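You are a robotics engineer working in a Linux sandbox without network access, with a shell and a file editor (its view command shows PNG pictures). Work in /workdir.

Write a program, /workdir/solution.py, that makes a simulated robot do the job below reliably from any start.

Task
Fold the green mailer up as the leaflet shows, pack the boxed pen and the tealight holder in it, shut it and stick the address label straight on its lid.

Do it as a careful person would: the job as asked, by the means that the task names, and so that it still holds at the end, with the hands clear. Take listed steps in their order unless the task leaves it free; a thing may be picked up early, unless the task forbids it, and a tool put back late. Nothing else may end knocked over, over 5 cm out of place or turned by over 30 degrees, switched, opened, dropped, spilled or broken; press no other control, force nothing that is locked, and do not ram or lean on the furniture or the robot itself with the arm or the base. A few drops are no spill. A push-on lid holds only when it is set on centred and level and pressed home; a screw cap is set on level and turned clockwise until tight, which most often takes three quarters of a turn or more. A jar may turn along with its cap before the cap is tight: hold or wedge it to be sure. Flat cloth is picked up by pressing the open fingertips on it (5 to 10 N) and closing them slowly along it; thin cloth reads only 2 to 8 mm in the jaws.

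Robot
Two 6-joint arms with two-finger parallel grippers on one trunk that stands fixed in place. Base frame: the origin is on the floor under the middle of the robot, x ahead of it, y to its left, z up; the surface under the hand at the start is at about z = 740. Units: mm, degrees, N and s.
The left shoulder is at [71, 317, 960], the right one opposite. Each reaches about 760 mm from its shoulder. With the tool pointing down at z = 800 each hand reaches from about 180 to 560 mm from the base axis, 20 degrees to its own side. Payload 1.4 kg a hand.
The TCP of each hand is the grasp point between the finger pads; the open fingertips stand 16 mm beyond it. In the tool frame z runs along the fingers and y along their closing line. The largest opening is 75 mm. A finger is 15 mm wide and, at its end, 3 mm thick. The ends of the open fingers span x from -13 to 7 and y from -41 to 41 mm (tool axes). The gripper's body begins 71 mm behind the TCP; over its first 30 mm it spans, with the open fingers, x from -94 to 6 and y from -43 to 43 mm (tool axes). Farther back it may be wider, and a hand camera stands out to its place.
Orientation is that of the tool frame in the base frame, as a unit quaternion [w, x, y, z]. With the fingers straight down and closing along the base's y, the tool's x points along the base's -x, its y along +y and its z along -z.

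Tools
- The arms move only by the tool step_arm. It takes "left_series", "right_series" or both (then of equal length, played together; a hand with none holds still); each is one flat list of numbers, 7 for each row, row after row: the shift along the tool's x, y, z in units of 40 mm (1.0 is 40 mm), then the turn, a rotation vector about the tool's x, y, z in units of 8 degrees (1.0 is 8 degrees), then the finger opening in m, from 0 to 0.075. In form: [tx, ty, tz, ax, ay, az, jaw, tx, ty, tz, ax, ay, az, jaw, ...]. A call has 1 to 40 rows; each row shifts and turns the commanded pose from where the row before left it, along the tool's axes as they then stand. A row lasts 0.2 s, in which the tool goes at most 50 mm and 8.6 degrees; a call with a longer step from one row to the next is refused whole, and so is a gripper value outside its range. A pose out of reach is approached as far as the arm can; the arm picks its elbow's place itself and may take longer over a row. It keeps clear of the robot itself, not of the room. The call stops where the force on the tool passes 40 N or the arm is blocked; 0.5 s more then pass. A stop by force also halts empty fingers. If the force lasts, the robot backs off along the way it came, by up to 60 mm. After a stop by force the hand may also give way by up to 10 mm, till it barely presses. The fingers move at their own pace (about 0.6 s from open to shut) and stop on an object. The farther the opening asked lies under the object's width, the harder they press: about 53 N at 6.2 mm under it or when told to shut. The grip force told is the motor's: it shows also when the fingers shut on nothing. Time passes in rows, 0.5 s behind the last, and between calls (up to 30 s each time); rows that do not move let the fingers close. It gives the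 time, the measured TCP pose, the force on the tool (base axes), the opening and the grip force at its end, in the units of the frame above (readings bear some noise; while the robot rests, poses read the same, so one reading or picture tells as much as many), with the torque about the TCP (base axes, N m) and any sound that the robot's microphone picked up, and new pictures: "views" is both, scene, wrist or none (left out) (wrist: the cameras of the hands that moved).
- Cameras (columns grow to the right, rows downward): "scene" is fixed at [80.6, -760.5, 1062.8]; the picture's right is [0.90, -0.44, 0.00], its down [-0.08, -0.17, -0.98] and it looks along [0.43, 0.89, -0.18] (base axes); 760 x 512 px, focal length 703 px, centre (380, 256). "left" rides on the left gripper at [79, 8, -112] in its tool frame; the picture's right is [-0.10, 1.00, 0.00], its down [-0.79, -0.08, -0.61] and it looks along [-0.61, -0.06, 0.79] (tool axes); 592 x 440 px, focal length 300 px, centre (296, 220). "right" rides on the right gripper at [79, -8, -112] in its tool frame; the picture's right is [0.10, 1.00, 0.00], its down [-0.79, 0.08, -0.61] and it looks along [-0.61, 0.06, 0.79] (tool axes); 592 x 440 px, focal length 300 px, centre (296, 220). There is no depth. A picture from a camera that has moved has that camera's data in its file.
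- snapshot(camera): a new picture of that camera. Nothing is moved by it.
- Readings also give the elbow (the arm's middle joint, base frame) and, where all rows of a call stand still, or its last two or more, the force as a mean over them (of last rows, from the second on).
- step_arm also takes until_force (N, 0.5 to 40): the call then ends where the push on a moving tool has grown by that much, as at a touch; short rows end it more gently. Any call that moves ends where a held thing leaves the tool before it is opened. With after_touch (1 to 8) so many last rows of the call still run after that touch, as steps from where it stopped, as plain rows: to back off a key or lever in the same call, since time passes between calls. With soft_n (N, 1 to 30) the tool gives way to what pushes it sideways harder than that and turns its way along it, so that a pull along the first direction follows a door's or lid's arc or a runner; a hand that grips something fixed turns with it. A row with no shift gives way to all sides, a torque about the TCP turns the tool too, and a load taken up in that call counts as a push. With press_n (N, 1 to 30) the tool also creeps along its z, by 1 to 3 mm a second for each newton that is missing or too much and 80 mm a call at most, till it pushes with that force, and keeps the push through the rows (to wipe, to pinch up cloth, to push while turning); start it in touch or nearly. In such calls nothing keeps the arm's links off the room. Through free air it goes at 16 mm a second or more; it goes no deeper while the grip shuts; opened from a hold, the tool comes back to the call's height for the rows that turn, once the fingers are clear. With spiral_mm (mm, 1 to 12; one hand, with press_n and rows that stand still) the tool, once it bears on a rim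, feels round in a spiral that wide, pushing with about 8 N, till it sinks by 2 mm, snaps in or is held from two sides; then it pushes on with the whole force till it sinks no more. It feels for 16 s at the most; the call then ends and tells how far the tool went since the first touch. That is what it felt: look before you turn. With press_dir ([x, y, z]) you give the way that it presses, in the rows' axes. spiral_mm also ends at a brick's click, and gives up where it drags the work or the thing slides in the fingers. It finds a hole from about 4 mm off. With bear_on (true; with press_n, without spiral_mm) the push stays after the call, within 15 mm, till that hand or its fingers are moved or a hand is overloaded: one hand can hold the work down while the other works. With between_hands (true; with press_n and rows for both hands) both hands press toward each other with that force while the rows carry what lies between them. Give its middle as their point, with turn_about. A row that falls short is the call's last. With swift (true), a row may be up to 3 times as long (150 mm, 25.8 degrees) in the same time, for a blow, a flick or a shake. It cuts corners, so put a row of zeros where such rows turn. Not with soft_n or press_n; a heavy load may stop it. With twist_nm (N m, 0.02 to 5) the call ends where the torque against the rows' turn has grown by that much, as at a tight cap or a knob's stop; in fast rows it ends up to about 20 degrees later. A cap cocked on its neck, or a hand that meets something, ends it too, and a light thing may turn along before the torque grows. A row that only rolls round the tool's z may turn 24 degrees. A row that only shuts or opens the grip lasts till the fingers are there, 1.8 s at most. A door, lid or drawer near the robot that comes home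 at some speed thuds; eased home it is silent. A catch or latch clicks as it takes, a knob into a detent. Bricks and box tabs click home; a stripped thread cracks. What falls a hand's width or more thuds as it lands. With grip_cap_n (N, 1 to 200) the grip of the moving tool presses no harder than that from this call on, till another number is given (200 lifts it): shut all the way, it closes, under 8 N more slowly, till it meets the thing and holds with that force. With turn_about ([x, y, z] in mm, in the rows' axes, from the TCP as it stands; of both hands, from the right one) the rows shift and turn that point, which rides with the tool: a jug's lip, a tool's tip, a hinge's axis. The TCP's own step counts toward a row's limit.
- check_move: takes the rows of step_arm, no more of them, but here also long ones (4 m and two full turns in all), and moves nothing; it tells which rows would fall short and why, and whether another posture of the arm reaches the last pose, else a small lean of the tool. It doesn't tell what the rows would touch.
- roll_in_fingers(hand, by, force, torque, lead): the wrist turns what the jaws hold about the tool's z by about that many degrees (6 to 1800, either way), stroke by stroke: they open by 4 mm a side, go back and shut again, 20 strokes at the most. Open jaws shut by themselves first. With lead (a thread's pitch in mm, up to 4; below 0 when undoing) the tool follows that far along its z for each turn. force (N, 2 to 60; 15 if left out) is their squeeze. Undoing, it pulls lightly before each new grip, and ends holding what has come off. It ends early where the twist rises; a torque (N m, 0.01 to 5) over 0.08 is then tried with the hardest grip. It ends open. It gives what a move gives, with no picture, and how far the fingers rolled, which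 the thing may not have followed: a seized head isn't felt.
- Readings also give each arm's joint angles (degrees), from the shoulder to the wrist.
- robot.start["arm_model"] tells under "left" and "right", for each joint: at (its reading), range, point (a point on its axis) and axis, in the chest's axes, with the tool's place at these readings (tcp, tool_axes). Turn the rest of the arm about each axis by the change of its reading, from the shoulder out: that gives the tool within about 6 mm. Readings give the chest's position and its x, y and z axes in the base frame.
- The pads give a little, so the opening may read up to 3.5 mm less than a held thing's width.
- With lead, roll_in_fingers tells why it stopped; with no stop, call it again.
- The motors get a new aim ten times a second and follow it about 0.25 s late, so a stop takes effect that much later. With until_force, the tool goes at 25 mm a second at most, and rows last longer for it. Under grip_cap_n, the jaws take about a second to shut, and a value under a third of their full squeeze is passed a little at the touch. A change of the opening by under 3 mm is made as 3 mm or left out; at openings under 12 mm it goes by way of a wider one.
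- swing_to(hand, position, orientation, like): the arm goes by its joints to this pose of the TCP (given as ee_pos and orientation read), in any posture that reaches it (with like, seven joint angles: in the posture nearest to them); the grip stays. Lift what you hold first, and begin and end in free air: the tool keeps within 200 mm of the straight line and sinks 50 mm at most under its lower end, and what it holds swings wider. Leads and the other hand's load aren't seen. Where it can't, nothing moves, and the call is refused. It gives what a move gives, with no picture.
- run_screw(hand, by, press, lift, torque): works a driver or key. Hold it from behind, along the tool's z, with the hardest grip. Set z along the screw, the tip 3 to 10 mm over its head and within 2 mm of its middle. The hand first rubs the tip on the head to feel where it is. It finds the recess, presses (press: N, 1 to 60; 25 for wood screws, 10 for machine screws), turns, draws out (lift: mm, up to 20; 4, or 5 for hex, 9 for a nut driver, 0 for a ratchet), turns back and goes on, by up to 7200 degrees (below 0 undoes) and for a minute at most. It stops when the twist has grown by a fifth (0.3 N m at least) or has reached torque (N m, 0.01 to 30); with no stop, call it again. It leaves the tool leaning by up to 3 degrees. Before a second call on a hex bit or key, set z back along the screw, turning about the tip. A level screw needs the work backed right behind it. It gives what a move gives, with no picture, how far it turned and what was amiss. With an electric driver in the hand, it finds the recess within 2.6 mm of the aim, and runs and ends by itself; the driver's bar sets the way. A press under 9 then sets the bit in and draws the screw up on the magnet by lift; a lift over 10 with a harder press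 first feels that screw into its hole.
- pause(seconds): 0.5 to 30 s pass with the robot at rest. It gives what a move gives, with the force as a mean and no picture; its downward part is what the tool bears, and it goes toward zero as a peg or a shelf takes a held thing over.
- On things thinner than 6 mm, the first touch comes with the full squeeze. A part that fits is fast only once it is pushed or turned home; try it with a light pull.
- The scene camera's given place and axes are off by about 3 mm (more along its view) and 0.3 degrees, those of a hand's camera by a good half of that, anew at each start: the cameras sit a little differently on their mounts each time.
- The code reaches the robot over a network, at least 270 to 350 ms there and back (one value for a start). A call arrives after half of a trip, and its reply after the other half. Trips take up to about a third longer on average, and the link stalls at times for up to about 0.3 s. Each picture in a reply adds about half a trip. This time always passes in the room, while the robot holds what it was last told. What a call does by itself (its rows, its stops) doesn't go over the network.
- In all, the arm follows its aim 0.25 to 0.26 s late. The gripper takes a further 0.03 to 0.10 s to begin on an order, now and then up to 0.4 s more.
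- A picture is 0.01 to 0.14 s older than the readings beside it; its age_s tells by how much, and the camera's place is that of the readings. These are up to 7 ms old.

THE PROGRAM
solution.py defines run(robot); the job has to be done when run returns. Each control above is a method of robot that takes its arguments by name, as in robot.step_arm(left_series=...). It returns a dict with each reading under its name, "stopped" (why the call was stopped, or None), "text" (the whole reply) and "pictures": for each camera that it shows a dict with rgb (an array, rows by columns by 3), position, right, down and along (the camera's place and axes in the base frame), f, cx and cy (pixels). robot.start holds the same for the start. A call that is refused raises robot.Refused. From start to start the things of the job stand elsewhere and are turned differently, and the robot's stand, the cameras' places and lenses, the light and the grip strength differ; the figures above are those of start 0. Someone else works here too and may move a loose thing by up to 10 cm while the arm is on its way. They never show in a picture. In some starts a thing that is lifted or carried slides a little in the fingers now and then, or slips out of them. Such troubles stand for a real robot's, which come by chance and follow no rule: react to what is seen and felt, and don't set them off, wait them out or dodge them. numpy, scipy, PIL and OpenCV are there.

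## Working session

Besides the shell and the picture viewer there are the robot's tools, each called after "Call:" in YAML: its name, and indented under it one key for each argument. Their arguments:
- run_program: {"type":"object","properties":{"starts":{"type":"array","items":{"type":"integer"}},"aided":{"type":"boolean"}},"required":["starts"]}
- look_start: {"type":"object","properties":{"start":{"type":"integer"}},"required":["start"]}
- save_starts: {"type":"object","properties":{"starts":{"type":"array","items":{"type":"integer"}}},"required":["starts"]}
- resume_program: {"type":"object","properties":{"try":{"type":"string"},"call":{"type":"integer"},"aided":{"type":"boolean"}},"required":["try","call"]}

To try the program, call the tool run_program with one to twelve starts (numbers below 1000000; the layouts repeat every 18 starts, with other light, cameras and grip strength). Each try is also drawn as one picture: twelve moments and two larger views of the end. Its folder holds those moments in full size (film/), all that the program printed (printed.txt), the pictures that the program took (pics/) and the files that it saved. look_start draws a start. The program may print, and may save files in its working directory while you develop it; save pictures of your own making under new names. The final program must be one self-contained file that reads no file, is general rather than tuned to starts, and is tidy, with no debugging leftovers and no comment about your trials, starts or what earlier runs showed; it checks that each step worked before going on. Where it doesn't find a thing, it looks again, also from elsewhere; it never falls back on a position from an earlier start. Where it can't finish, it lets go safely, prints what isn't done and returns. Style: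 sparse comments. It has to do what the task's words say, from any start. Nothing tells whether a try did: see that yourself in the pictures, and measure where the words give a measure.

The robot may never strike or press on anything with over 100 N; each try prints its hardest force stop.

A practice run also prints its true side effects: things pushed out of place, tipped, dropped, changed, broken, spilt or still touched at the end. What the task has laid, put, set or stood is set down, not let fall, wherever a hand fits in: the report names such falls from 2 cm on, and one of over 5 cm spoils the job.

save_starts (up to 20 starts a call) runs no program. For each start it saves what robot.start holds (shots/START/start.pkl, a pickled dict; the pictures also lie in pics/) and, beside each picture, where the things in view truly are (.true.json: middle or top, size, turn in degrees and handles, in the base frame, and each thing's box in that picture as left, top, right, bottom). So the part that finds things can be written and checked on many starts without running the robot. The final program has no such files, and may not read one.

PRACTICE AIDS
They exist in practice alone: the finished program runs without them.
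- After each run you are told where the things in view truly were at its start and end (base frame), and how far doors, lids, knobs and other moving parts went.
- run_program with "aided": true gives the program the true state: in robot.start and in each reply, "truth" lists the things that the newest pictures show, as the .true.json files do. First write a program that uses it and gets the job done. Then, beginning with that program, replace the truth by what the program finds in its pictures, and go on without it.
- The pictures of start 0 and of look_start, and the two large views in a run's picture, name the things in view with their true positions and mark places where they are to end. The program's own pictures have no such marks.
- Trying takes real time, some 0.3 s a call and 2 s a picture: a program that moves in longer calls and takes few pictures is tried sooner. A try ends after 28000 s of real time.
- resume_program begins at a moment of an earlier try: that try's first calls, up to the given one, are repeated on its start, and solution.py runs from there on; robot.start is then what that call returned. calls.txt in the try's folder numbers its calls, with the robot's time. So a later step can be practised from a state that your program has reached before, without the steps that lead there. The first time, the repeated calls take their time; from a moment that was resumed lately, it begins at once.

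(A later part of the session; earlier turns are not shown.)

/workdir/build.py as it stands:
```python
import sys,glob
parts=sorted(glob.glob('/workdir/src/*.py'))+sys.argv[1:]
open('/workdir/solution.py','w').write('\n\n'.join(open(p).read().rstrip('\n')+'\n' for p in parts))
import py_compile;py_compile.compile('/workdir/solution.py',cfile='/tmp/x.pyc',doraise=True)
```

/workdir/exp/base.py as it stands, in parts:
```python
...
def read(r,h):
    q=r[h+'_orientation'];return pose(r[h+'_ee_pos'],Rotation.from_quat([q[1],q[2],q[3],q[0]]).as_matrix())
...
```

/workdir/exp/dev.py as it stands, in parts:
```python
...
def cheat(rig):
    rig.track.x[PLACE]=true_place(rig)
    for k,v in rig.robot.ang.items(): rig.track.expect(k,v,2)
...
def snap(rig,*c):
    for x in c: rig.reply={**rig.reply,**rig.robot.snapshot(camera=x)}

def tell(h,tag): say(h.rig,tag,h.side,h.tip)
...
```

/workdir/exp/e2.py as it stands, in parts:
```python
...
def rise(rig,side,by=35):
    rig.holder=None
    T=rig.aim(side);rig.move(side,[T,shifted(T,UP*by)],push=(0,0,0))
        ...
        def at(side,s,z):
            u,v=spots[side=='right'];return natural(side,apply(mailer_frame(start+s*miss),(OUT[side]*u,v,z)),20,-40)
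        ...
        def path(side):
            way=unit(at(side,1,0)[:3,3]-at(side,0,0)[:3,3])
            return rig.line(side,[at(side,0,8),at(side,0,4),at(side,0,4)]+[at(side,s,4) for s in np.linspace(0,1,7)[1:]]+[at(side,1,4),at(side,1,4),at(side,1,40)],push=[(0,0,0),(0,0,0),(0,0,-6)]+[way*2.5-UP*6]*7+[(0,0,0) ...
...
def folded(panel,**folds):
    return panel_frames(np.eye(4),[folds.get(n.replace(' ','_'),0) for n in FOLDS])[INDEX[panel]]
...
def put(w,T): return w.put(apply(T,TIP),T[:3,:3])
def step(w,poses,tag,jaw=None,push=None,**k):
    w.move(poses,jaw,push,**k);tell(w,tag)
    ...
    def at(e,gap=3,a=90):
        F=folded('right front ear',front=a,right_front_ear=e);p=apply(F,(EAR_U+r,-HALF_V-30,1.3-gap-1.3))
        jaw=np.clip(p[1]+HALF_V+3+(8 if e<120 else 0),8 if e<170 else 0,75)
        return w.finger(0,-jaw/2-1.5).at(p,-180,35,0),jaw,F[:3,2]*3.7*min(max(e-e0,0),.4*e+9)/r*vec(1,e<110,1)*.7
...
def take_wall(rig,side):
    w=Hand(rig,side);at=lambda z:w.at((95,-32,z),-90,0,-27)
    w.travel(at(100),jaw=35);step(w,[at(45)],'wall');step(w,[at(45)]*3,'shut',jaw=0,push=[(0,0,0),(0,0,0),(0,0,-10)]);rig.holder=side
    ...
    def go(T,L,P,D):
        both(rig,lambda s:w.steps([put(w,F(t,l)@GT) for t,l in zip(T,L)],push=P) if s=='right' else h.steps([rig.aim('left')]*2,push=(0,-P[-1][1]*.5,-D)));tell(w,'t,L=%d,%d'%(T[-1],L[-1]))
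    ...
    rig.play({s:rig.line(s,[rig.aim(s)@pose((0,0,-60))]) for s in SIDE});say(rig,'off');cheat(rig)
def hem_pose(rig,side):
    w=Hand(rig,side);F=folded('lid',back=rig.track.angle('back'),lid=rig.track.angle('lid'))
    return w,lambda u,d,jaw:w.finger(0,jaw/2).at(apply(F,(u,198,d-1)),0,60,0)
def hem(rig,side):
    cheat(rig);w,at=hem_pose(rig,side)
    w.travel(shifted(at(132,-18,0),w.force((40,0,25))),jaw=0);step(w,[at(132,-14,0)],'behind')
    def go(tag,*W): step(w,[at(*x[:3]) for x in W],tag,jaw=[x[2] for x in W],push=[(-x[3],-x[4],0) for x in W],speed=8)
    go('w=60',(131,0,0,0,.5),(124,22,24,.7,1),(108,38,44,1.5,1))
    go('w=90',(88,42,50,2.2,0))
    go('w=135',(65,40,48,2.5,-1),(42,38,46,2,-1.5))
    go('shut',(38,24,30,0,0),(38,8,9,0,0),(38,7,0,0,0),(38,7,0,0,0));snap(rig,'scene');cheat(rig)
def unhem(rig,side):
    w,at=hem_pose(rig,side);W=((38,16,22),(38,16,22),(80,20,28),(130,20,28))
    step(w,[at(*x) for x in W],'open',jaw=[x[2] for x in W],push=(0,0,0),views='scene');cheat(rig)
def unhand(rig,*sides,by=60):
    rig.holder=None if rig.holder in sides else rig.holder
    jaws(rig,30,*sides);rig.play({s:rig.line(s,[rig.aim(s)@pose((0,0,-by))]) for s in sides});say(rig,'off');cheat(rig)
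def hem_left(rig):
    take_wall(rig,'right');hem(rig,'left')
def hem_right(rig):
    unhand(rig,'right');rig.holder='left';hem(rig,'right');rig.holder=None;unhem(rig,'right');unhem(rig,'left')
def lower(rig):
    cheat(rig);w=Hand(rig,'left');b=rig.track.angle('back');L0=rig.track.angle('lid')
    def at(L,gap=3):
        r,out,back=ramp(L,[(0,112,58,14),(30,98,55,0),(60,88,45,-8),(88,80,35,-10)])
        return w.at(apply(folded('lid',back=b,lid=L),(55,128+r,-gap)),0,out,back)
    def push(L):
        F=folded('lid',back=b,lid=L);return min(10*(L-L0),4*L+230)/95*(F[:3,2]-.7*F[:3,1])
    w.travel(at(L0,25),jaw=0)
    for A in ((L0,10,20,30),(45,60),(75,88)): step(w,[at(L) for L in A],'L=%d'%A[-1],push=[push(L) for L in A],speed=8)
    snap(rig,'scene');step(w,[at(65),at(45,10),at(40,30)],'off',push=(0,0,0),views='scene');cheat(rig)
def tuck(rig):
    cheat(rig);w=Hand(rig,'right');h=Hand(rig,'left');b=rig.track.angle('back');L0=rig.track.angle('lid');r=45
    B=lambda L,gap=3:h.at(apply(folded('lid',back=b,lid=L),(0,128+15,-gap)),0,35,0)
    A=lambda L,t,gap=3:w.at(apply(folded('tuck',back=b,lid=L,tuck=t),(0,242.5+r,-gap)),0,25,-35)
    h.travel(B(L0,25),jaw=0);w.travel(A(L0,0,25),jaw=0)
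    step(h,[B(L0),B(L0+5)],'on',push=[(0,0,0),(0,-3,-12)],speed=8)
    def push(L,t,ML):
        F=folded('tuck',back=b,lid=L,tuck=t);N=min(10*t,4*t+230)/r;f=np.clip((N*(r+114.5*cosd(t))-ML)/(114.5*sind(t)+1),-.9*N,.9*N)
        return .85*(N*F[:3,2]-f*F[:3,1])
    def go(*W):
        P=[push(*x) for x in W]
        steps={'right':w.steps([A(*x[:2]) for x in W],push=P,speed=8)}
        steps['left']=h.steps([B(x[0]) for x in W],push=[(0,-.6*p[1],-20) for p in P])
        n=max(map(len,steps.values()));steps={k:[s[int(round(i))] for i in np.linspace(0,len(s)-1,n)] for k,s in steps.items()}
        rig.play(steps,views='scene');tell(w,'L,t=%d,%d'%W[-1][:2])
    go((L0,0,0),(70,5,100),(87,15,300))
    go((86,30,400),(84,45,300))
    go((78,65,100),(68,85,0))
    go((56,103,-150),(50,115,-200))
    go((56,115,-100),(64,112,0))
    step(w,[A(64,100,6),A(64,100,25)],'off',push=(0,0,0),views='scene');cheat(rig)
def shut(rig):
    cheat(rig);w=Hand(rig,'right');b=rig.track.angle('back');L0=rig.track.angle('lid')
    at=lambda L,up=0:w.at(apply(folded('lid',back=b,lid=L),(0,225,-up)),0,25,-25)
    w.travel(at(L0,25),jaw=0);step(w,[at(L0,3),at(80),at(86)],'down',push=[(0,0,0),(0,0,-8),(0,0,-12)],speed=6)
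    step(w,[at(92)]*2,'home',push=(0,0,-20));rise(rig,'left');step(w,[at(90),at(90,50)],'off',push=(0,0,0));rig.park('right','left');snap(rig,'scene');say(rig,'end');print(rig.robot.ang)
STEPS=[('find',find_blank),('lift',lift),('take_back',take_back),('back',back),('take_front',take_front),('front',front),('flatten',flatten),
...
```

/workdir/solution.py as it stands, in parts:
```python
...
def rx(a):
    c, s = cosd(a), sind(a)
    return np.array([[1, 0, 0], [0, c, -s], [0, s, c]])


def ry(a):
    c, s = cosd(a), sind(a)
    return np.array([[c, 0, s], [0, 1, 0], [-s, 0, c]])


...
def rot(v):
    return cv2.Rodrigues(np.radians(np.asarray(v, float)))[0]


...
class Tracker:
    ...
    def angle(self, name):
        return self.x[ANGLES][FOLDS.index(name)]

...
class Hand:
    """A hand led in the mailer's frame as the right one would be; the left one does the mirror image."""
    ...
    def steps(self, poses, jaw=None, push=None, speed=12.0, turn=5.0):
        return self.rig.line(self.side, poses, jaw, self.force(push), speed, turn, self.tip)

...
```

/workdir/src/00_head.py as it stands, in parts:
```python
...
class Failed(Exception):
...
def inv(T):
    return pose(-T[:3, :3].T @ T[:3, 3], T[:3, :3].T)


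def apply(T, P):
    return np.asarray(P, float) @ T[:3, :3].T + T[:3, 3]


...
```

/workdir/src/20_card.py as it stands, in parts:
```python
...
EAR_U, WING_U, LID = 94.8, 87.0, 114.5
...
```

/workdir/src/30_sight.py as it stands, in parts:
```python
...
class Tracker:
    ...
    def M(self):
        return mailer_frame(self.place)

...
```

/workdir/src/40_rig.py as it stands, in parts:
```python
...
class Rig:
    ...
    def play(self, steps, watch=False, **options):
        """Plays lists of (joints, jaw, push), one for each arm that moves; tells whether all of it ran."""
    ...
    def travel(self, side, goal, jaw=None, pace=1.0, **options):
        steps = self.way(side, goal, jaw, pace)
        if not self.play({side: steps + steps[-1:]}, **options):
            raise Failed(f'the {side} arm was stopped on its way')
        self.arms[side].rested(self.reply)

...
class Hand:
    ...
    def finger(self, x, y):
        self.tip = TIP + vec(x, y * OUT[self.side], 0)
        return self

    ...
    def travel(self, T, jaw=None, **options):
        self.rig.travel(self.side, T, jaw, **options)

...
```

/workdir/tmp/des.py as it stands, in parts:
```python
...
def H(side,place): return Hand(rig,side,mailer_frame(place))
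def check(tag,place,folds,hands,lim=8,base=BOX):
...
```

Call:
resume_program:
  try: "060_start3"
  call: 166
  aided: true

```text
start 3: the program ran to its end; ended at 487 s after 36 calls; force stops 1, the hardest at 40 N; side effects: ml box lid is still touched; ml box flap is still touched; ml box back is still touched; ml light does not stay where it was left; ml box does not stay where it was left; picture: runs/065_start3/film.png
truly, at the start (base frame, mm): green mailer middle [384.0, -3.0, 741.0], turned -75.0 degrees; boxed pen middle [456.0, 402.0, 758.0], turned -58.0 degrees; green mailer inside top [387.0, -2.0, 743.0], turned -75.0 degrees; tealight holder middle [388.0, 339.0, 759.0], turned -60.0 degrees; address label middle [360.0, -433.0, 815.0], turned -111.0 degrees; green mailer right front ear middle [326.0, -144.0, 741.0], turned to -0.0 degrees (shut 90.0, open 0.0); green mailer front wall middle [294.0, -27.0, 741.0], turned to 0.0 degrees (shut 90.0, open 0.0); green mailer right outer wall middle [418.0, -131.0, 741.0], turned to -0.0 degrees (shut 90.0, open 0.0); green mailer left inner wall middle [330.0, 198.0, 741.0], turned to 0.0 degrees (shut 90.0, open 0.0); green mailer left wall top middle [339.0, 162.0, 741.0], turned to 0.0 degrees (shut 90.0, open 0.0); green mailer right wall top middle [428.0, -168.0, 741.0], turned to 0.0 degrees (shut 90.0, open 0.0); green mailer left outer wall middle [349.0, 126.0, 741.0], turned to -0.0 degrees (shut 90.0, open 0.0); green mailer right inner wall middle [437.0, -204.0, 741.0], turned to 0.0 degrees (shut 90.0, open 0.0); green mailer left back ear middle [441.0, 138.0, 741.0], turned to 0.0 degrees (shut 90.0, open 0.0); green mailer left front ear middle [263.0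, 91.0, 741.0], turned to -0.0 degrees (shut 90.0, open 0.0); green mailer right back ear middle [504.0, -96.0, 741.0], turned to 0.0 degrees (shut 90.0, open 0.0)
truly, at the end (base frame, mm): green mailer middle [269.0, 2.0, 747.0], turned -65.0 degrees; address label middle [360.0, -433.0, 815.0], turned -111.0 degrees; green mailer tuck flap middle [201.0, -30.0, 851.0], turned to -13.4 degrees (shut 90.0, open 0.0); green mailer back wall middle [325.0, 28.0, 776.0], turned to 90.7 degrees (shut 90.0, open 0.0); green mailer front wall middle [219.0, -22.0, 786.0], turned to 89.5 degrees (shut 90.0, open 0.0); green mailer lid middle [277.0, 6.0, 824.0], turned to 81.1 degrees (shut 90.0, open 0.0); green mailer left wall top middle [234.0, 91.0, 816.0], turned to 88.8 degrees (shut 90.0, open 0.0); green mailer left inner wall middle [233.0, 86.0, 782.0], turned to 90.6 degrees (shut 90.0, open 0.0); green mailer left outer wall middle [230.0, 92.0, 781.0], turned to 89.5 degrees (shut 90.0, open 0.0); green mailer left lid wing middle [232.0, 106.0, 835.0], turned to -26.7 degrees (shut 90.0, open 0.0); green mailer left front ear middle [201.0, 75.0, 783.0], turned to 89.5 degrees (shut 90.0, open 0.0); green mailer right wall top middle [316.0, -81.0, 815.0], turned to 93.3 degrees (shut 90.0, open 0.0); green mailer right inner wall middle [311.0, -79.0, 781.0], turned to 86.1 degrees (shut 90.0, open 0.0); green mailer right lid wing middle [326.0, -94.0, 833.0], turned to -21.9 degrees (shut 90.0, open 0.0); green mailer right outer wall middle [314.0, -86.0, 781.0], turned to 89.6 degrees (shut 90.0, open 0.0); order board middle [413.0, 376.0, 744.0], turned -60.0 degrees
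truly, parts that move: green mailer right front ear turns from 90 (shut) to 0 (open) degrees: -0 at the start, -0 to -0 on the way, -0 at the end; green mailer front wall turns from 90 (shut) to 0 (open) degrees: 0 at the start, 0 to 89.5 on the way, 89.5 at the end; green mailer right outer wall turns from 90 (shut) to 0 (open) degrees: -0 at the start, -0 to 90.3 on the way, 89.6 at the end; green mailer left inner wall turns from 90 (shut) to 0 (open) degrees: 0 at the start, 0 to 100.8 on the way, 90.6 at the end; green mailer left wall top turns from 90 (shut) to 0 (open) degrees: 0 at the start, 0 to 88.8 on the way, 88.8 at the end; green mailer right wall top turns from 90 (shut) to 0 (open) degrees: 0 at the start, 0 to 93.3 on the way, 93.3 at the end; green mailer left outer wall turns from 90 (shut) to 0 (open) degrees: -0 at the start, -0 to 89.7 on the way, 89.5 at the end; green mailer right inner wall turns from 90 (shut) to 0 (open) degrees: 0 at the start, 0 to 98.3 on the way, 86.1 at the end
89 Lfe=89 Rbe=89 back=89
169 shut err 0,-2,-2 F -1,1,12 gap 9 dM -1,3,1 
171 behind err 0,0,2 F -3,8,-1 gap 0 dM 0,0,0 
172 w=60 err -5,12,1 F -4,6,-1 gap 43 dM -1,0,0 tilt 1 Lw=16 lid=10
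173 w=90 err -5,19,3 F -4,4,2 gap 50 dM -2,0,0 tilt 1 Lw=13 lid=12
174 w=135 err -1,19,14 F -5,1,5 gap 47 dM -1,0,0 Lw=5 back=91 lid=16
175 shut err -1,7,5 F 0,4,1 gap 0 dM -1,0,0 lid=8
== hem_left done: call 176 t 424
178 off dM -1,-1,1 
180 behind err 0,0,0 F 1,2,0 gap 0 dM -2,0,0 lid=6
181 w=60 err -4,-2,1 F 1,-2,0 gap 44 dM -26,10,-10 Rw=1
182 w=90 err -5,-1,3 F 2,3,-1 gap 50 dM -30,12,-11 
183 w=135 err 5,4,4 F 6,-4,2 gap 47 dM -31,18,-12 
184 shut err 0,-2,-1 F 0,-6,0 gap 0 dM -30,18,-10 lid=4
186 open err 0,-3,-1 F 0,5,-1 gap 29 dM -18,5,-10 
187 open err -1,-1,1 F 2,-2,0 gap 28 dM -17,1,9 
== hem_right done: call 187 t 452
189 L=30 err -2,-5,-6 F -1,4,0 gap 0 dM -32,3,14 Lw=3 lid=7
190 L=60 err 4,-2,5 F -2,0,10 gap 0 dM -47,-4,23 lid=15 tuck=3
191 L=88 err 31,31,41 F -3,-5,15 gap 0 dM -16,-32,22 Lw=1 lid=26
193 off err -1,0,0 F -1,5,1 gap 0 dM -44,-29,28 lid=12 tuck=1
== lower done: call 193 t 464
196 on err -16,-9,-20 F -5,1,5 gap 0 dM -11,-5,5 lid=24
   ! 197 right hand out of reach, approached as far as the arm can: row 26 (row 26: the arm would meet the robot's body; short by 5.0 mm and 0.0 degrees)
197 L,t=87,15 err 0,0,0 F 1,1,8 gap 0 dM -14,-9,2 Li=91 Lt=87 Rt=89 Lw=-19 lid=67 tuck=4
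   ! 198 right hand out of reach, approached as far as the arm can: row 1 (row 1: the arm would meet the robot's body; short by 10.0 mm and 1.0 degrees)
198 L,t=84,45 err 0,0,0 F 1,0,6 gap 0 dM -14,-8,2 
   ! 199 right hand out of reach, approached as far as the arm can: row 1 (row 1: the arm would meet the robot's body; short by 8.0 mm and 0.0 degrees)
199 L,t=68,85 err 0,0,0 F 1,0,5 gap 0 dM -15,-8,2 
   ! 200 stopped in row 7 (right hand): the force on the tool passed its limit at 40 N (the readings are from after the stop); the commande FL [-0.4, 1.0, -0.3] FR [1.3, -1.9, 5.2] stops so far: 1, the hardest at 40 N
200 L,t=50,115 err 0,0,0 F 2,1,5 gap 0 dM -10,-5,3 Rt=91 lid=69 tuck=-1
   ! 201 stops so far: 1, the hardest at 40 N
201 L,t=64,112 err -7,12,22 F 8,-20,23 gap 0 dM 1,2,5 tilt 5 Rt=93 Lw=-26 lid=81 tuck=-15
   ! 202 right hand out of reach, approached as far as the arm can: row 2 (row 2: the arm would meet the robot's body; short by 11.0 mm and 2.0 degrees) stops so far: 1, the hardest at 40 N
ERROR Failed('the right arm was stopped') tuck:1279 step:1076 move:837
```

```bash
cd /workdir && python3 - <<'E'
import cv2,glob
F=sorted(glob.glob('runs/065_start3/pics/*scene.png'))[:4]
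I=[cv2.resize(cv2.imread(f)[60:390,170:500],None,fx=1.8,fy=1.8) for f in F]
import numpy as np
cv2.imwrite('/tmp/m.png',np.vstack([np.hstack(I[:2]),np.hstack(I[2:])]))
E
ls runs/065_start3/film | head -20
```

```text
00_400s.png
01_422s.png
02_444s.png
03_448s.png
04_451s.png
05_461s.png
06_478s.png
07_479s.png
08_481s.png
09_483s.png
10_487s.png
11_487s.png
```

View /tmp/m.png

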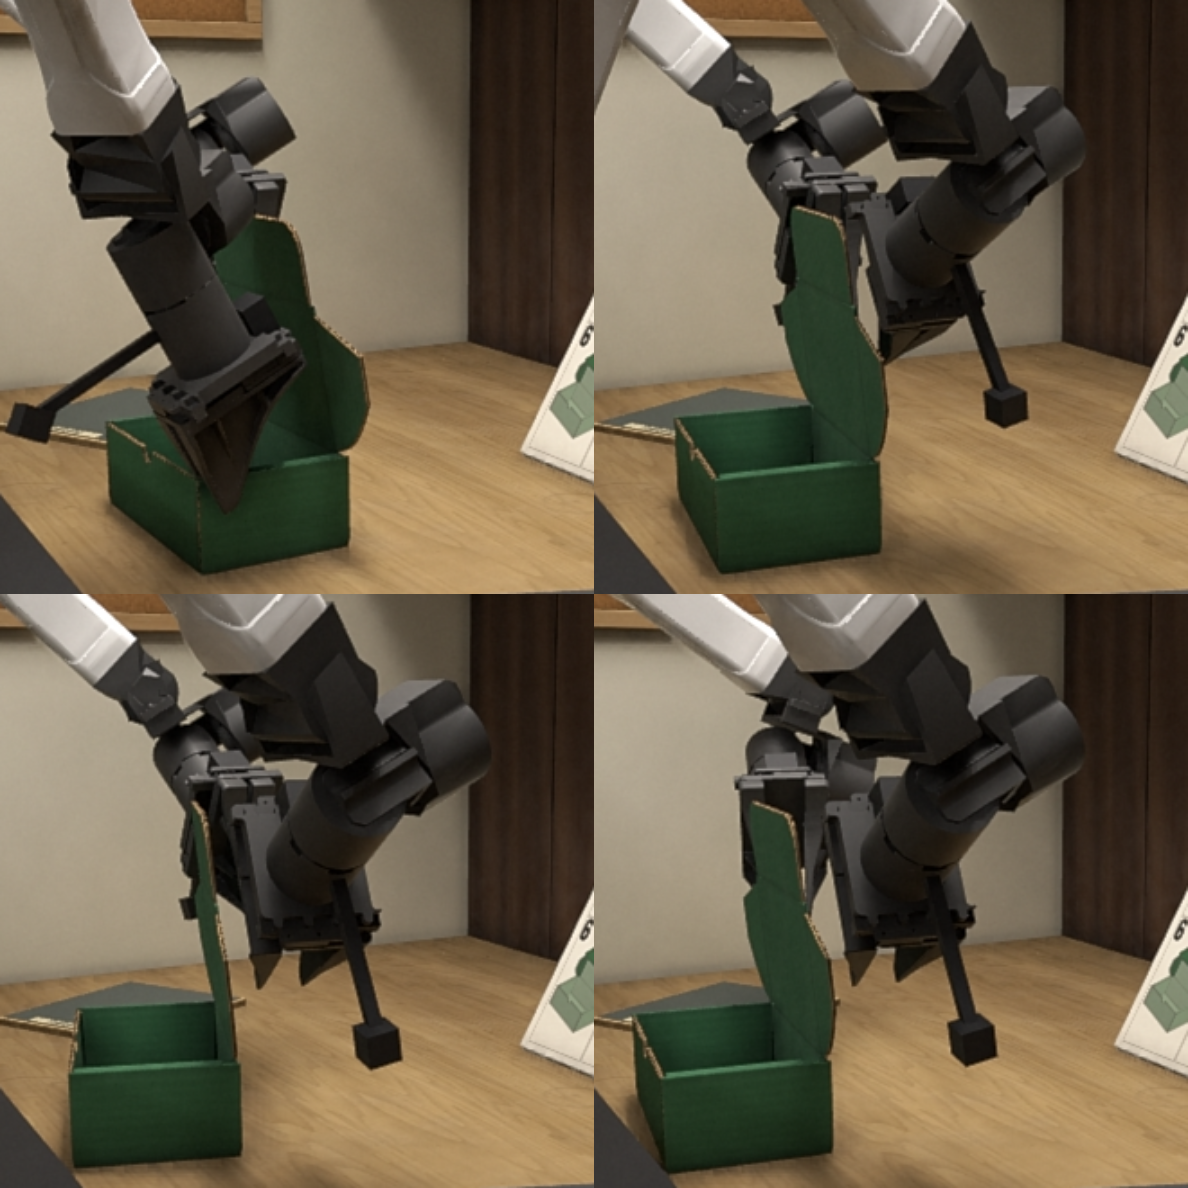

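```bash
cd /workdir && python3 - <<'E'
s=open('exp/e2.py').read()
s=s.replace("""    take_wall(rig,'right');hem(rig,'left')
""","""    take_lid(rig,'right');hem(rig,'left');need(rig,'left wing',150)
""")
s=s.replace("unhand(rig,'right');rig.holder='left';hem(rig,'right');","rig.holder=None;unhem(rig,'right',175);rig.holder='left';hem(rig,'right');need(rig,'right wing',150);")
s=s.replace("def unhem(rig,side):","""def need(rig,name,least):
    if rig.robot.ang[name]<least: raise Failed(name)
def take_lid(rig,side):
    cheat(rig);w,at=hem_pose(rig,side)
    w.travel(at(170,15,30),jaw=30);step(w,[at(50,15,30)],'in');step(w,[at(50,2,3)]*3,'shut',jaw=0);rig.holder=side;cheat(rig)
def unhem(rig,side,to=130):""").replace("(130,20,28))","(to,20,28))")
s=s.replace("""    go('w=60',(131,0,0,0,.5),(124,22,24,.7,1),(108,38,44,1.5,1))
    go('w=90',(88,42,50,2.2,0))
    go('w=135',(65,40,48,2.5,-1),(42,38,46,2,-1.5))""","""    go('w=60',(131,0,0,0,1),(125,24,26,.7,2.5),(110,41,47,1.5,2.5))
    go('w=90',(88,46,54,2.5,1.5))
    go('w=135',(65,42,50,3,0),(42,38,46,2.5,-1))""")
s=s.replace("snap(rig,'scene');step(w,[at(65)","need(rig,'lid',80);snap(rig,'scene');step(w,[at(65)")
open('exp/e2.py','w').write(s)
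E
python3 build.py exp/dev.py exp/e2.py && A="{'back':88,'front':88}" python3 dry.py hem_left 387,2,-89 | tail -1
```

```text
(387, 2, -89) hem_left 25 (31s); hem_right 23 (28s); lower 16 (14s); tuck 28 (36s); shut 27 (25s)
```

Call:
resume_program:
  try: "060_start3"
  call: 166
  aided: true

```text
start 3: the program ran to its end; ended at 460 s after 24 calls; force stops 0; side effects: ml box lid is still touched; picture: runs/066_start3/film.png
truly, at the start (base frame, mm): green mailer middle [384.0, -3.0, 741.0], turned -75.0 degrees; boxed pen middle [456.0, 402.0, 758.0], turned -58.0 degrees; green mailer inside top [387.0, -2.0, 743.0], turned -75.0 degrees; tealight holder middle [388.0, 339.0, 759.0], turned -60.0 degrees; address label middle [360.0, -433.0, 815.0], turned -111.0 degrees; green mailer right front ear middle [326.0, -144.0, 741.0], turned to -0.0 degrees (shut 90.0, open 0.0); green mailer front wall middle [294.0, -27.0, 741.0], turned to 0.0 degrees (shut 90.0, open 0.0); green mailer right outer wall middle [418.0, -131.0, 741.0], turned to -0.0 degrees (shut 90.0, open 0.0); green mailer left inner wall middle [330.0, 198.0, 741.0], turned to 0.0 degrees (shut 90.0, open 0.0); green mailer left wall top middle [339.0, 162.0, 741.0], turned to 0.0 degrees (shut 90.0, open 0.0); green mailer right wall top middle [428.0, -168.0, 741.0], turned to 0.0 degrees (shut 90.0, open 0.0); green mailer left outer wall middle [349.0, 126.0, 741.0], turned to -0.0 degrees (shut 90.0, open 0.0); green mailer right inner wall middle [437.0, -204.0, 741.0], turned to 0.0 degrees (shut 90.0, open 0.0); green mailer left back ear middle [441.0, 138.0, 741.0], turned to 0.0 degrees (shut 90.0, open 0.0); green mailer left front ear middle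 [263.0, 91.0, 741.0], turned to -0.0 degrees (shut 90.0, open 0.0); green mailer right back ear middle [504.0, -96.0, 741.0], turned to 0.0 degrees (shut 90.0, open 0.0)
truly, at the end (base frame, mm): green mailer middle [383.0, -22.0, 742.0], turned -54.0 degrees; boxed pen middle [412.0, -7.0, 753.0], turned -57.0 degrees; address label middle [360.0, -433.0, 815.0], turned -111.0 degrees; green mailer left lid wing middle [342.0, 49.0, 852.0], turned to 102.9 degrees (shut 90.0, open 0.0); green mailer right lid wing middle [441.0, -86.0, 852.0], turned to 93.3 degrees (shut 90.0, open 0.0); green mailer left wall top middle [326.0, 54.0, 812.0], turned to 78.5 degrees (shut 90.0, open 0.0); green mailer lid middle [409.0, -3.0, 863.0], turned to 24.2 degrees (shut 90.0, open 0.0); green mailer right wall top middle [439.0, -99.0, 811.0], turned to 81.4 degrees (shut 90.0, open 0.0); green mailer left back ear middle [352.0, 73.0, 775.0], turned to 89.5 degrees (shut 90.0, open 0.0); green mailer left inner wall middle [328.0, 51.0, 778.0], turned to 100.8 degrees (shut 90.0, open 0.0); green mailer left outer wall middle [324.0, 57.0, 777.0], turned to 89.7 degrees (shut 90.0, open 0.0); green mailer back wall middle [430.0, 12.0, 777.0], turned to 91.1 degrees (shut 90.0, open 0.0); green mailer right outer wall middle [441.0, -102.0, 777.0], turned to 89.7 degrees (shut 90.0, open 0.0); green mailer left front ear middle [300.0, 35.0, 775.0], turned to 89.5 degrees (shut 90.0, open 0.0); green mailer right inner wall middle [437.0, -96.0, 778.0], turned to 97.9 degrees (shut 90.0, open 0.0); green mailer right front ear middle [412.0, -119.0, 775.0], turned to 89.5 degrees (shut 90.0, open 0.0)
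truly, parts that move: green mailer right front ear turns from 90 (shut) to 0 (open) degrees: -0 at the start, -0 to 89.5 on the way, 89.5 at the end; green mailer front wall turns from 90 (shut) to 0 (open) degrees: 0 at the start, 0 to 89.2 on the way, 89.2 at the end; green mailer right outer wall turns from 90 (shut) to 0 (open) degrees: -0 at the start, -0 to 89.7 on the way, 89.7 at the end; green mailer left inner wall turns from 90 (shut) to 0 (open) degrees: 0 at the start, 0 to 100.8 on the way, 100.8 at the end; green mailer left wall top turns from 90 (shut) to 0 (open) degrees: 0 at the start, 0 to 78.7 on the way, 78.5 at the end; green mailer right wall top turns from 90 (shut) to 0 (open) degrees: 0 at the start, 0 to 81.4 on the way, 81.4 at the end; green mailer left outer wall turns from 90 (shut) to 0 (open) degrees: -0 at the start, -0 to 89.7 on the way, 89.7 at the end; green mailer right inner wall turns from 90 (shut) to 0 (open) degrees: 0 at the start, 0 to 98 on the way, 97.9 at the end
resume 402.1_[3 off 0.2
168 in err 0,-3,0 F 1,0,0 gap 30 dM 0,0,0 Rfe=89 front=89 Ro=89 Li=100 Lt=78 Rt=81 Lo=89 Ri=98 Lbe=89 Lfe=89 Rbe=89 back=89
169 shut err 0,-2,-1 F 1,-2,0 gap 2 dM 0,-1,0 
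171 behind err -1,0,1 F -2,5,-1 gap 0 dM 0,0,1 
172 w=60 err 0,-2,-1 F -4,8,-1 gap 47 dM -4,0,2 Lw=59
173 w=90 err 2,-5,-2 F -1,2,-1 gap 54 dM -3,0,1 Lw=93
174 w=135 err 2,0,2 F -3,-2,0 gap 45 dM -1,1,1 Lw=145
175 shut err -1,1,2 F -1,9,0 gap 8 dM -2,0,1 Lw=172
== hem_left done: call 176 t 426
177 open err 0,-1,1 F -3,-7,-1 gap 28 dM 2,-1,1 
179 behind err 0,-2,-1 F 1,4,0 gap 0 dM 0,0,0 
180 w=60 err -1,-3,-3 F 2,5,1 gap 47 dM -3,-1,0 Rw=62
181 w=90 err -2,-8,-3 F 3,8,-1 gap 54 dM -2,0,0 Rw=92
182 w=135 err -1,-2,0 F 3,-1,0 gap 46 dM -1,-1,0 Rw=143
183 shut err 1,-1,1 F 1,3,2 gap 8 dM -3,0,1 Rw=172
185 open err 1,-1,-1 F -2,-4,0 gap 28 dM 1,0,0 Rw=93
186 open err -1,0,1 F 1,0,0 gap 28 dM 10,17,6 Lw=103
== hem_right done: call 186 t 449
188 L=30 err -4,-9,-12 F 1,6,1 gap 0 dM -33,-8,15 back=91 lid=5
189 L=60 err 4,-3,3 F -2,0,6 gap 0 dM -43,-19,23 lid=14 tuck=4
190 L=88 err 28,26,32 F 0,0,8 gap 0 dM -5,-44,26 lid=24 tuck=2
ERROR Failed('lid') lower:1263 need:1240
```

```bash
cd /workdir && cat > tmp/d5.py <<'E'
exec(open('/workdir/tmp/des.py').read())
for place in ((388,0,-90),(410,0,-90),(400,0,-100),(400,0,-80)):
  print(place)
  for L in (0,40,55,65):
    F=folded('lid',back=89,lid=L);F0=folded('lid',back=89,lid=0)
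    for u,d,jaw in ((38,7,8),(130,20,28)):
        w=H('left',place);M=w.M;T=M@F@inv(F0)@inv(M)@w.finger(0,jaw/2).at(apply(F0,(u,198,d-1)),0,60,0)
        B=H('right',place).at(apply(F,(20,128+85,-3)),0,45,-5)
        if u==38 or L>50: check(' L%d u%d'%(L,u),place,{'left wing':170,'right wing':93,'lid':L},{'left':(T,jaw),'right':(B,0)},lim=0)
E
python3 tmp/d5.py
```

```text
(388, 0, -90)
 L0 u38 L ik33 f-:Lw=-1 R ik51 f+:lid=-1 f+:tuck=-1 f-:tuck=-1 f-:lid=-1 body:tuck=-10 wrist:tuck=-1 arms 53 f+-f+
 L40 u38 L ik29 f-:Lw=-1 R ik53 f+:lid=-1 body:tuck=-0 arms 53 f+-f-
 L55 u38 L ik17 f-:Lw=-1 R ik53 f+:lid=-1 f-:lid=-0 arms 53 f+-f-
 L55 u130 L ik13(j3) R ik53 f+:lid=-1 f-:lid=-0 arms 144 f+-f-
 L65 u38 L ik-5(j4) f-:Lw=-1 R ik54 f+:lid=-1 f-:lid=-0 arms 53 f+-f-
 L65 u130 L ik-7(j4) R ik54 f+:lid=-1 f-:lid=-0 arms 144 f+-f-
(410, 0, -90)
 L0 u38 L ik32 f-:Lw=-1 R ik49 f+:lid=-1 f+:tuck=-1 f-:tuck=-1 f-:lid=-1 body:tuck=-10 wrist:tuck=-1 arms 53 f+-f+
 L40 u38 L ik34 f-:Lw=-1 R ik52 f+:lid=-1 body:tuck=-0 arms 53 f+-f-
 L55 u38 L ik20 f-:Lw=-1 R ik53 f+:lid=-1 f-:lid=-0 arms 53 f+-f-
 L55 u130 L ik18 R ik53 f+:lid=-1 f-:lid=-0 arms 144 f+-f-
 L65 u38 L ik-0(j4) f-:Lw=-1 R ik53 f+:lid=-1 f-:lid=-0 arms 53 f+-f-
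 L65 u130 L ik-0(j4) R ik53 f+:lid=-1 f-:lid=-0 arms 144 f+-f-
(400, 0, -100)
 L0 u38 L ik29 f-:Lw=-1 R ik56 f+:lid=-1 f+:tuck=-1 f-:tuck=-1 f-:lid=-1 body:tuck=-10 wrist:tuck=-1 arms 53 f+-f+
 L40 u38 L ik36 f-:Lw=-1 R ik59 f+:lid=-1 body:tuck=-0 arms 53 f+-f-
 L55 u38 L ik28 f-:Lw=-1 R ik56 f+:lid=-1 f-:lid=-0 arms 53 f+-f-
 L55 u130 L ik20 R ik56 f+:lid=-1 f-:lid=-0 arms 144 f+-f-
 L65 u38 L ik8(j4) f-:Lw=-1 R ik53 f+:lid=-1 f-:lid=-0 arms 53 f+-f-
 L65 u130 L ik21 R ik53 f+:lid=-1 f-:lid=-0 arms 144 f+-f-
(400, 0, -80)
 L0 u38 L ik38 f-:Lw=-1 R ik39 f+:lid=-1 f+:tuck=-1 f-:tuck=-1 f-:lid=-1 body:tuck=-10 wrist:tuck=-1 arms 53 f+-f+
 L40 u38 L ik26 f-:Lw=-1 R ik47 f+:lid=-1 body:tuck=-0 arms 53 f+-f-
 L55 u38 L ik12(j4) f-:Lw=-1 R ik48 f+:lid=-1 f-:lid=-0 arms 53 f+-f-
 L55 u130 L ik6(j3) R ik48 f+:lid=-1 f-:lid=-0 arms 144 f+-f-
 L65 u38 L ik-7(j4) f-:Lw=-1 R ik48 f+:lid=-1 f-:lid=-0 arms 53 f+-f-
 L65 u130 L ik-24(j4) R ik48 f+:lid=-1 f-:lid=-0 arms 144 f+-f-
```

```bash
cd /workdir && python3 - <<'E'
s=open('exp/e2.py').read()
a=s.index('def hem_pose(');b=s.index('def hem(rig')
s=s[:a]+'''def hem_pose(rig,side,L=None):
    w=Hand(rig,side);F=folded('lid',back=rig.track.angle('back'),lid=rig.track.angle('lid') if L is None else L)
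    return w,lambda u,d,jaw:w.finger(0,jaw/2).put(apply(F,(u,198,d-1)),F[:3,:3]@rx(-90)@ry(60)@rx(180))
'''+s[b:]
s=s.replace("unhem(rig,'right');unhem(rig,'left')","unhem(rig,'right',150)")
a=s.index('def lower(');b=s.index('def tuck(')
s=s[:a]+'''def lower(rig):
    cheat(rig);P=[]
    for L in (0,15,30,45): h,at=hem_pose(rig,'left',L);P.append(at(38,7,8))
    step(h,P,'L=45',push=(0,0,-9),speed=8);cheat(rig)
    w=Hand(rig,'right');b=rig.track.angle('back');L0=rig.track.angle('lid')
    at=lambda L,gap=3:w.at(apply(folded('lid',back=b,lid=L),(10,128+85,-gap)),0,48,-5)
    w.travel(at(L0,25),jaw=0);step(w,[at(L0),at(L0)],'on',push=[(0,0,0),(0,-1,-6)],speed=8)
    unhem(rig,'left',150);w=Hand(rig,'right')
    for A in ((55,65),(75,88)): step(w,[at(L) for L in A],'L=%d'%A[-1],push=(0,0,-7),speed=8)
    need(rig,'lid',80);snap(rig,'scene');step(w,[at(65),at(45,10),at(40,30)],'off',push=(0,0,0),views='scene');cheat(rig)
'''+s[s.index('def tuck('):]
s=s.replace("w=Hand(rig,'right');h=Hand(rig,'left');b=rig.track.angle('back');L0=rig.track.angle('lid');r=45","w=Hand(rig,'left');h=Hand(rig,'right');b=rig.track.angle('back');L0=rig.track.angle('lid');r=45")
s=s.replace("steps={'right':w.steps([A(","steps={'left':w.steps([A(").replace("steps['left']=h.steps([B(","steps['right']=h.steps([B(")
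s=s.replace("""    cheat(rig);w=Hand(rig,'right');b=rig.track.angle('back');L0=rig.track.angle('lid')
    at=lambda L,up=0""","""    cheat(rig);w=Hand(rig,'left');b=rig.track.angle('back');L0=rig.track.angle('lid')
    at=lambda L,up=0""").replace("rise(rig,'left');step(w,[at(90),at(90,50)]","rise(rig,'right');step(w,[at(90),at(90,50)]")
open('exp/e2.py','w').write(s)
E
python3 build.py exp/dev.py exp/e2.py && python3 - <<'E'
import sys;sys.path.insert(0,'/workdir')
from solution import *
F=folded('lid',back=90,lid=0);print((F[:3,:3]@rx(-90)@ry(60)@rx(180)).round(2));print((rot((0,60,0))@rx(180)).round(2))
E
```

```text
[[ 0.5  0.  -0.9]
 [ 0.  -1.  -0. ]
 [-0.9  0.  -0.5]]
[[ 0.5  0.  -0.9]
 [ 0.  -1.  -0. ]
 [-0.9  0.  -0.5]]
```

Call:
resume_program:
  try: "066_start3"
  call: 176
  aided: true

```text
start 3: the program ran to its end; ended at 505 s after 34 calls; force stops 0; side effects: none; picture: runs/067_start3/film.png
truly, at the start (base frame, mm): green mailer middle [384.0, -3.0, 741.0], turned -75.0 degrees; boxed pen middle [456.0, 402.0, 758.0], turned -58.0 degrees; green mailer inside top [387.0, -2.0, 743.0], turned -75.0 degrees; tealight holder middle [388.0, 339.0, 759.0], turned -60.0 degrees; address label middle [360.0, -433.0, 815.0], turned -111.0 degrees; green mailer right front ear middle [326.0, -144.0, 741.0], turned to -0.0 degrees (shut 90.0, open 0.0); green mailer front wall middle [294.0, -27.0, 741.0], turned to 0.0 degrees (shut 90.0, open 0.0); green mailer right outer wall middle [418.0, -131.0, 741.0], turned to -0.0 degrees (shut 90.0, open 0.0); green mailer left inner wall middle [330.0, 198.0, 741.0], turned to 0.0 degrees (shut 90.0, open 0.0); green mailer left wall top middle [339.0, 162.0, 741.0], turned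 to 0.0 degrees (shut 90.0, open 0.0); green mailer right wall top middle [428.0, -168.0, 741.0], turned to 0.0 degrees (shut 90.0, open 0.0); green mailer left outer wall middle [349.0, 126.0, 741.0], turned to -0.0 degrees (shut 90.0, open 0.0); green mailer right inner wall middle [437.0, -204.0, 741.0], turned to 0.0 degrees (shut 90.0, open 0.0); green mailer left back ear middle [441.0, 138.0, 741.0], turned to 0.0 degrees (shut 90.0, open 0.0); green mailer left front ear middle [263.0, 91.0, 741.0], turned to -0.0 degrees (shut 90.0, open 0.0); green mailer right back ear middle [504.0, -96.0, 741.0], turned to 0.0 degrees (shut 90.0, open 0.0)
truly, at the end (base frame, mm): green mailer middle [373.0, -1.0, 741.0], turned -83.0 degrees; boxed pen middle [407.0, 0.0, 752.0], turned -86.0 degrees; tealight holder middle [354.0, -2.0, 753.0], turned -84.0 degrees; address label middle [360.0, -433.0, 815.0], turned -111.0 degrees; label feeder middle [397.0, -448.0, 777.0], turned -111.0 degrees; order board middle [413.0, 376.0, 744.0], turned -60.0 degrees; green mailer left wall top middle [362.0, 94.0, 811.0], turned to 78.0 degrees (shut 90.0, open 0.0); green mailer right wall top middle [385.0, -95.0, 811.0], turned to 81.6 degrees (shut 90.0, open 0.0); green mailer right lid wing middle [380.0, -86.0, 821.0], turned to 93.7 degrees (shut 90.0, open 0.0); green mailer left lid wing middle [360.0, 79.0, 821.0], turned to 102.9 degrees (shut 90.0, open 0.0); green mailer left outer wall middle [361.0, 97.0, 776.0], turned to 89.7 degrees (shut 90.0, open 0.0); green mailer left front ear middle [330.0, 90.0, 774.0], turned to 89.5 degrees (shut 90.0, open 0.0); green mailer right outer wall middle [386.0, -99.0, 776.0], turned to 89.7 degrees (shut 90.0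, open 0.0); green mailer left inner wall middle [362.0, 90.0, 778.0], turned to 101.3 degrees (shut 90.0, open 0.0); green mailer right inner wall middle [385.0, -91.0, 778.0], turned to 97.8 degrees (shut 90.0, open 0.0); green mailer tuck flap middle [307.0, -9.0, 885.0], turned to 12.9 degrees (shut 90.0, open 0.0)
truly, parts that move: green mailer right front ear turns from 90 (shut) to 0 (open) degrees: -0 at the start, -0 to -0 on the way, -0 at the end; green mailer front wall turns from 90 (shut) to 0 (open) degrees: 0 at the start, 0 to 91.1 on the way, 90.9 at the end; green mailer right outer wall turns from 90 (shut) to 0 (open) degrees: -0 at the start, -0 to 89.7 on the way, 89.7 at the end; green mailer left inner wall turns from 90 (shut) to 0 (open) degrees: 0 at the start, 0 to 101.3 on the way, 101.3 at the end; green mailer left wall top turns from 90 (shut) to 0 (open) degrees: 0 at the start, 0 to 78.7 on the way, 78 at the end; green mailer right wall top turns from 90 (shut) to 0 (open) degrees: 0 at the start, 0 to 81.6 on the way, 81.6 at the end; green mailer left outer wall turns from 90 (shut) to 0 (open) degrees: -0 at the start, -0 to 89.7 on the way, 89.7 at the end; green mailer right inner wall turns from 90 (shut) to 0 (open) degrees: 0 at the start, 0 to 98 on the way, 97.8 at the end
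resume 426.0_[4 off 2.1
177 open err 0,-1,0 F -1,-3,-1 gap 28 dM 2,-1,1 Rfe=89 front=89 Ro=89 Li=100 Lt=78 Rt=81 Lo=89 Ri=98 Lbe=89 Lfe=89 Rbe=89 Lw=172 back=89
179 behind err 0,-1,-1 F 0,0,2 gap 0 dM 0,0,0 
180 w=60 err 0,-2,-3 F 3,7,-1 gap 47 dM -3,-1,-1 Rw=61
181 w=90 err -3,-8,-3 F 2,1,-1 gap 54 dM -2,0,0 Rw=93
182 w=135 err -1,-2,1 F 3,-1,0 gap 46 dM -1,-1,0 Rw=143
183 shut err 2,1,1 F 2,3,1 gap 8 dM -2,-1,1 Rw=172 tuck=-2
185 open err 0,-1,0 F -2,-3,0 gap 28 dM 2,0,0 Rw=93 tuck=0
== hem_right done: call 185 t 447
186 L=45 err 1,-1,-1 F 2,5,2 gap 8 dM 4,-3,3 lid=45
188 on err 0,2,-1 F 0,2,3 gap 0 dM -1,0,0 
189 open err 0,0,2 F 3,0,-2 gap 28 dM -2,-2,0 Lw=103 lid=48
190 L=65 err 5,-4,-12 F 0,2,2 gap 0 dM -1,0,0 lid=74
191 L=88 err -2,4,0 F 0,-1,6 gap 0 dM -1,0,0 lid=88
193 off err 0,-1,1 F 0,-5,0 gap 0 dM -1,0,0 lid=50
== lower done: call 193 t 465
196 on err 2,1,-10 F 2,3,8 gap 0 dM -10,-1,-1 
197 L,t=87,15 err -3,9,6 F 3,-1,4 gap 0 dM -10,-1,-1 lid=87 tuck=9
198 L,t=84,45 err -3,8,7 F -5,-8,10 gap 0 dM -10,-1,-1 front=91 tuck=36
199 L,t=68,85 err -5,14,8 F -2,-4,-1 gap 0 dM -8,-1,0 tuck=18
200 L,t=50,115 err -9,31,15 F 0,0,-2 gap 0 dM -8,-1,0 lid=60
201 L,t=64,112 err -5,36,24 F 1,0,1 gap 0 dM -8,-1,0 lid=72
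202 off err 1,4,5 F 0,3,-2 gap 0 dM -8,-1,0 lid=82
== tuck done: call 202 t 487
204 down err -5,-1,-1 F -4,-5,16 gap 0 dM 0,0,0 lid=87 tuck=11
205 home err -7,-1,4 F -6,-8,28 gap 0 dM 0,0,0 tuck=7
207 off err 0,3,2 F -1,0,0 gap 0 dM 1,-1,0 lid=65 tuck=12
210 end dM 1,-1,0 
{'right front ear': 89.5, 'front': 90.9, 'right outer': 89.7, 'left inner': 101.3, 'left top': 78.0, 'right top': 81.6, 'left outer': 89.7, 'right inner': 97.8, 'left back ear': 89.5, 'left front ear': 89.5, 'right back ear': 89.5, 'left wing': 102.9, 'back': 90.7, 'lid': 64.9, 'right wing': 93.7, 'tuck': 12.9}
== shut done: call 210 t 504
```

```bash
cd /workdir && cat > crop.py <<'E'
import cv2,sys,numpy as np
# crop.py cols scale x0,y0,x1,y1 files...
cols,k=int(sys.argv[1]),float(sys.argv[2]);x0,y0,x1,y1=eval(sys.argv[3]);I=[]
for f in sys.argv[4:]:
    i=cv2.resize(cv2.imread(f)[y0:y1,x0:x1],None,fx=k,fy=k,interpolation=cv2.INTER_CUBIC);cv2.putText(i,f.split('/')[-1][:-4],(4,14),0,.5,(0,255,255),1);I.append(i)
while len(I)%cols: I.append(I[0]*0)
cv2.imwrite('/tmp/m.png',np.vstack([np.hstack(I[i:i+cols]) for i in range(0,len(I),cols)]))
E
ls runs/067_start3/pics/*scene.png; python3 crop.py 3 1.6 190,170,440,390 $(ls runs/067_start3/pics/*scene.png | tail -9 | head -6)
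```

```text
runs/067_start3/pics/228_scene.png
runs/067_start3/pics/229_scene.png
runs/067_start3/pics/236_scene.png
runs/067_start3/pics/237_scene.png
runs/067_start3/pics/241_scene.png
runs/067_start3/pics/244_scene.png
runs/067_start3/pics/245_scene.png
runs/067_start3/pics/249_scene.png
runs/067_start3/pics/250_scene.png
runs/067_start3/pics/251_scene.png
runs/067_start3/pics/252_scene.png
runs/067_start3/pics/253_scene.png
runs/067_start3/pics/254_scene.png
runs/067_start3/pics/262_scene.png
```

View /tmp/m.png

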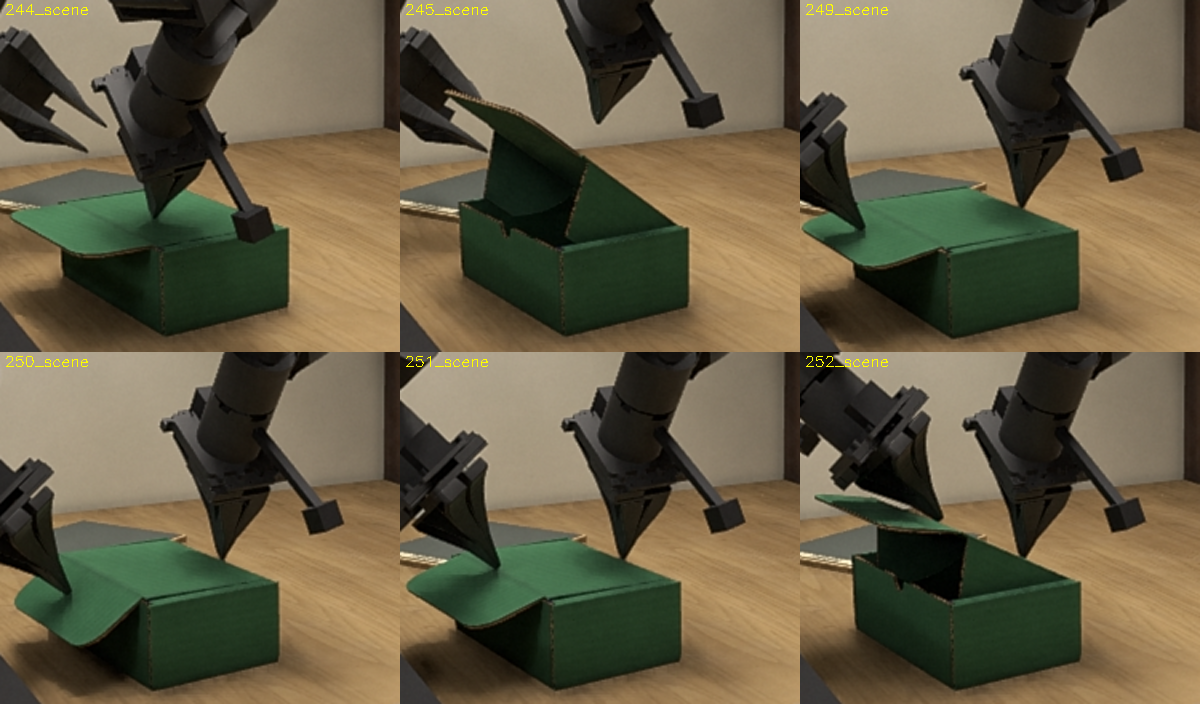

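```bash
cd /workdir
python3 - <<'E'
s=open('exp/e2.py').read()
a=s.index('def tuck(');b=s.index('def shut(')
s=s[:a]+'''def together(rig,steps,**k):
    n=max(map(len,steps.values()));return rig.play({side:[s[int(round(i))] for i in np.linspace(0,len(s)-1,n)] for side,s in steps.items()},**k)
def tuck(rig):
    cheat(rig);b=rig.track.angle('back');L0=rig.track.angle('lid');r=46
    def hands(): return Hand(rig,'left').finger(0,37.5),Hand(rig,'right')
    w,h=hands()
    B=lambda L,r=12,gap=3:h.at(apply(folded('lid',back=b,lid=L),(0,128+r,-gap)),0,30,0)
    A=lambda L,t,gap=1,lean=27:w.at(apply(folded('tuck',back=b,lid=L,tuck=t),(0,242.5+r,-gap)),0,20,-lean)
    h.travel(B(L0,70,25),jaw=0);step(h,[B(L0,70),B(70,70),B(88,70)],'down',push=[(0,0,0),(0,0,-6),(0,0,-10)],speed=8)
    cheat(rig);w,h=hands()
    w.travel(A(88,0,30),jaw=75);step(w,[A(88,0),A(88,15)],'on',push=[(0,0,0),(0,0,-4)],speed=8)
    step(h,[B(88,70),B(88,60,12),B(88,12,12),B(88),B(88)],'hinge',push=[(0,0,0)]*4+[(0,0,-18)],speed=10)
    cheat(rig);w,h=hands()
    def push(L,t,rub):
        F=folded('tuck',back=b,lid=L,tuck=t);return min(10*t,4*t+230)/r*.9*(F[:3,2]-rub*F[:3,1])
    def go(*W):
        P=[push(*x) for x in W]
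        together(rig,{'left':w.steps([A(*x[:2]) for x in W],push=P,speed=8),'right':h.steps([B(x[0]) for x in W],push=[(0,-.6*p[1],-18) for p in P])},views='scene');tell(w,'L,t=%d,%d'%W[-1][:2]);tell(h,'   B')
    go((88,30,0),(85,50,0))
    go((81,65,.2),(76,78,.5))
    go((66,92,.5),(56,104,.3))
    go((50,115,.1))
    go((56,115,-.2),(64,112,-.3))
    step(w,[A(64,100,6),A(64,100,25)],'off',push=(0,0,0),views='scene');cheat(rig);need(rig,'tuck',85)
'''+s[b:]
open('exp/e2.py','w').write(s)
E
python3 build.py exp/dev.py exp/e2.py && A="{'back':88,'front':88,'lid':50}" python3 dry.py tuck 385,0,-86 | tail -1
```

```text
(385, 0, -86) tuck 28 (31s); shut 26 (21s)
```

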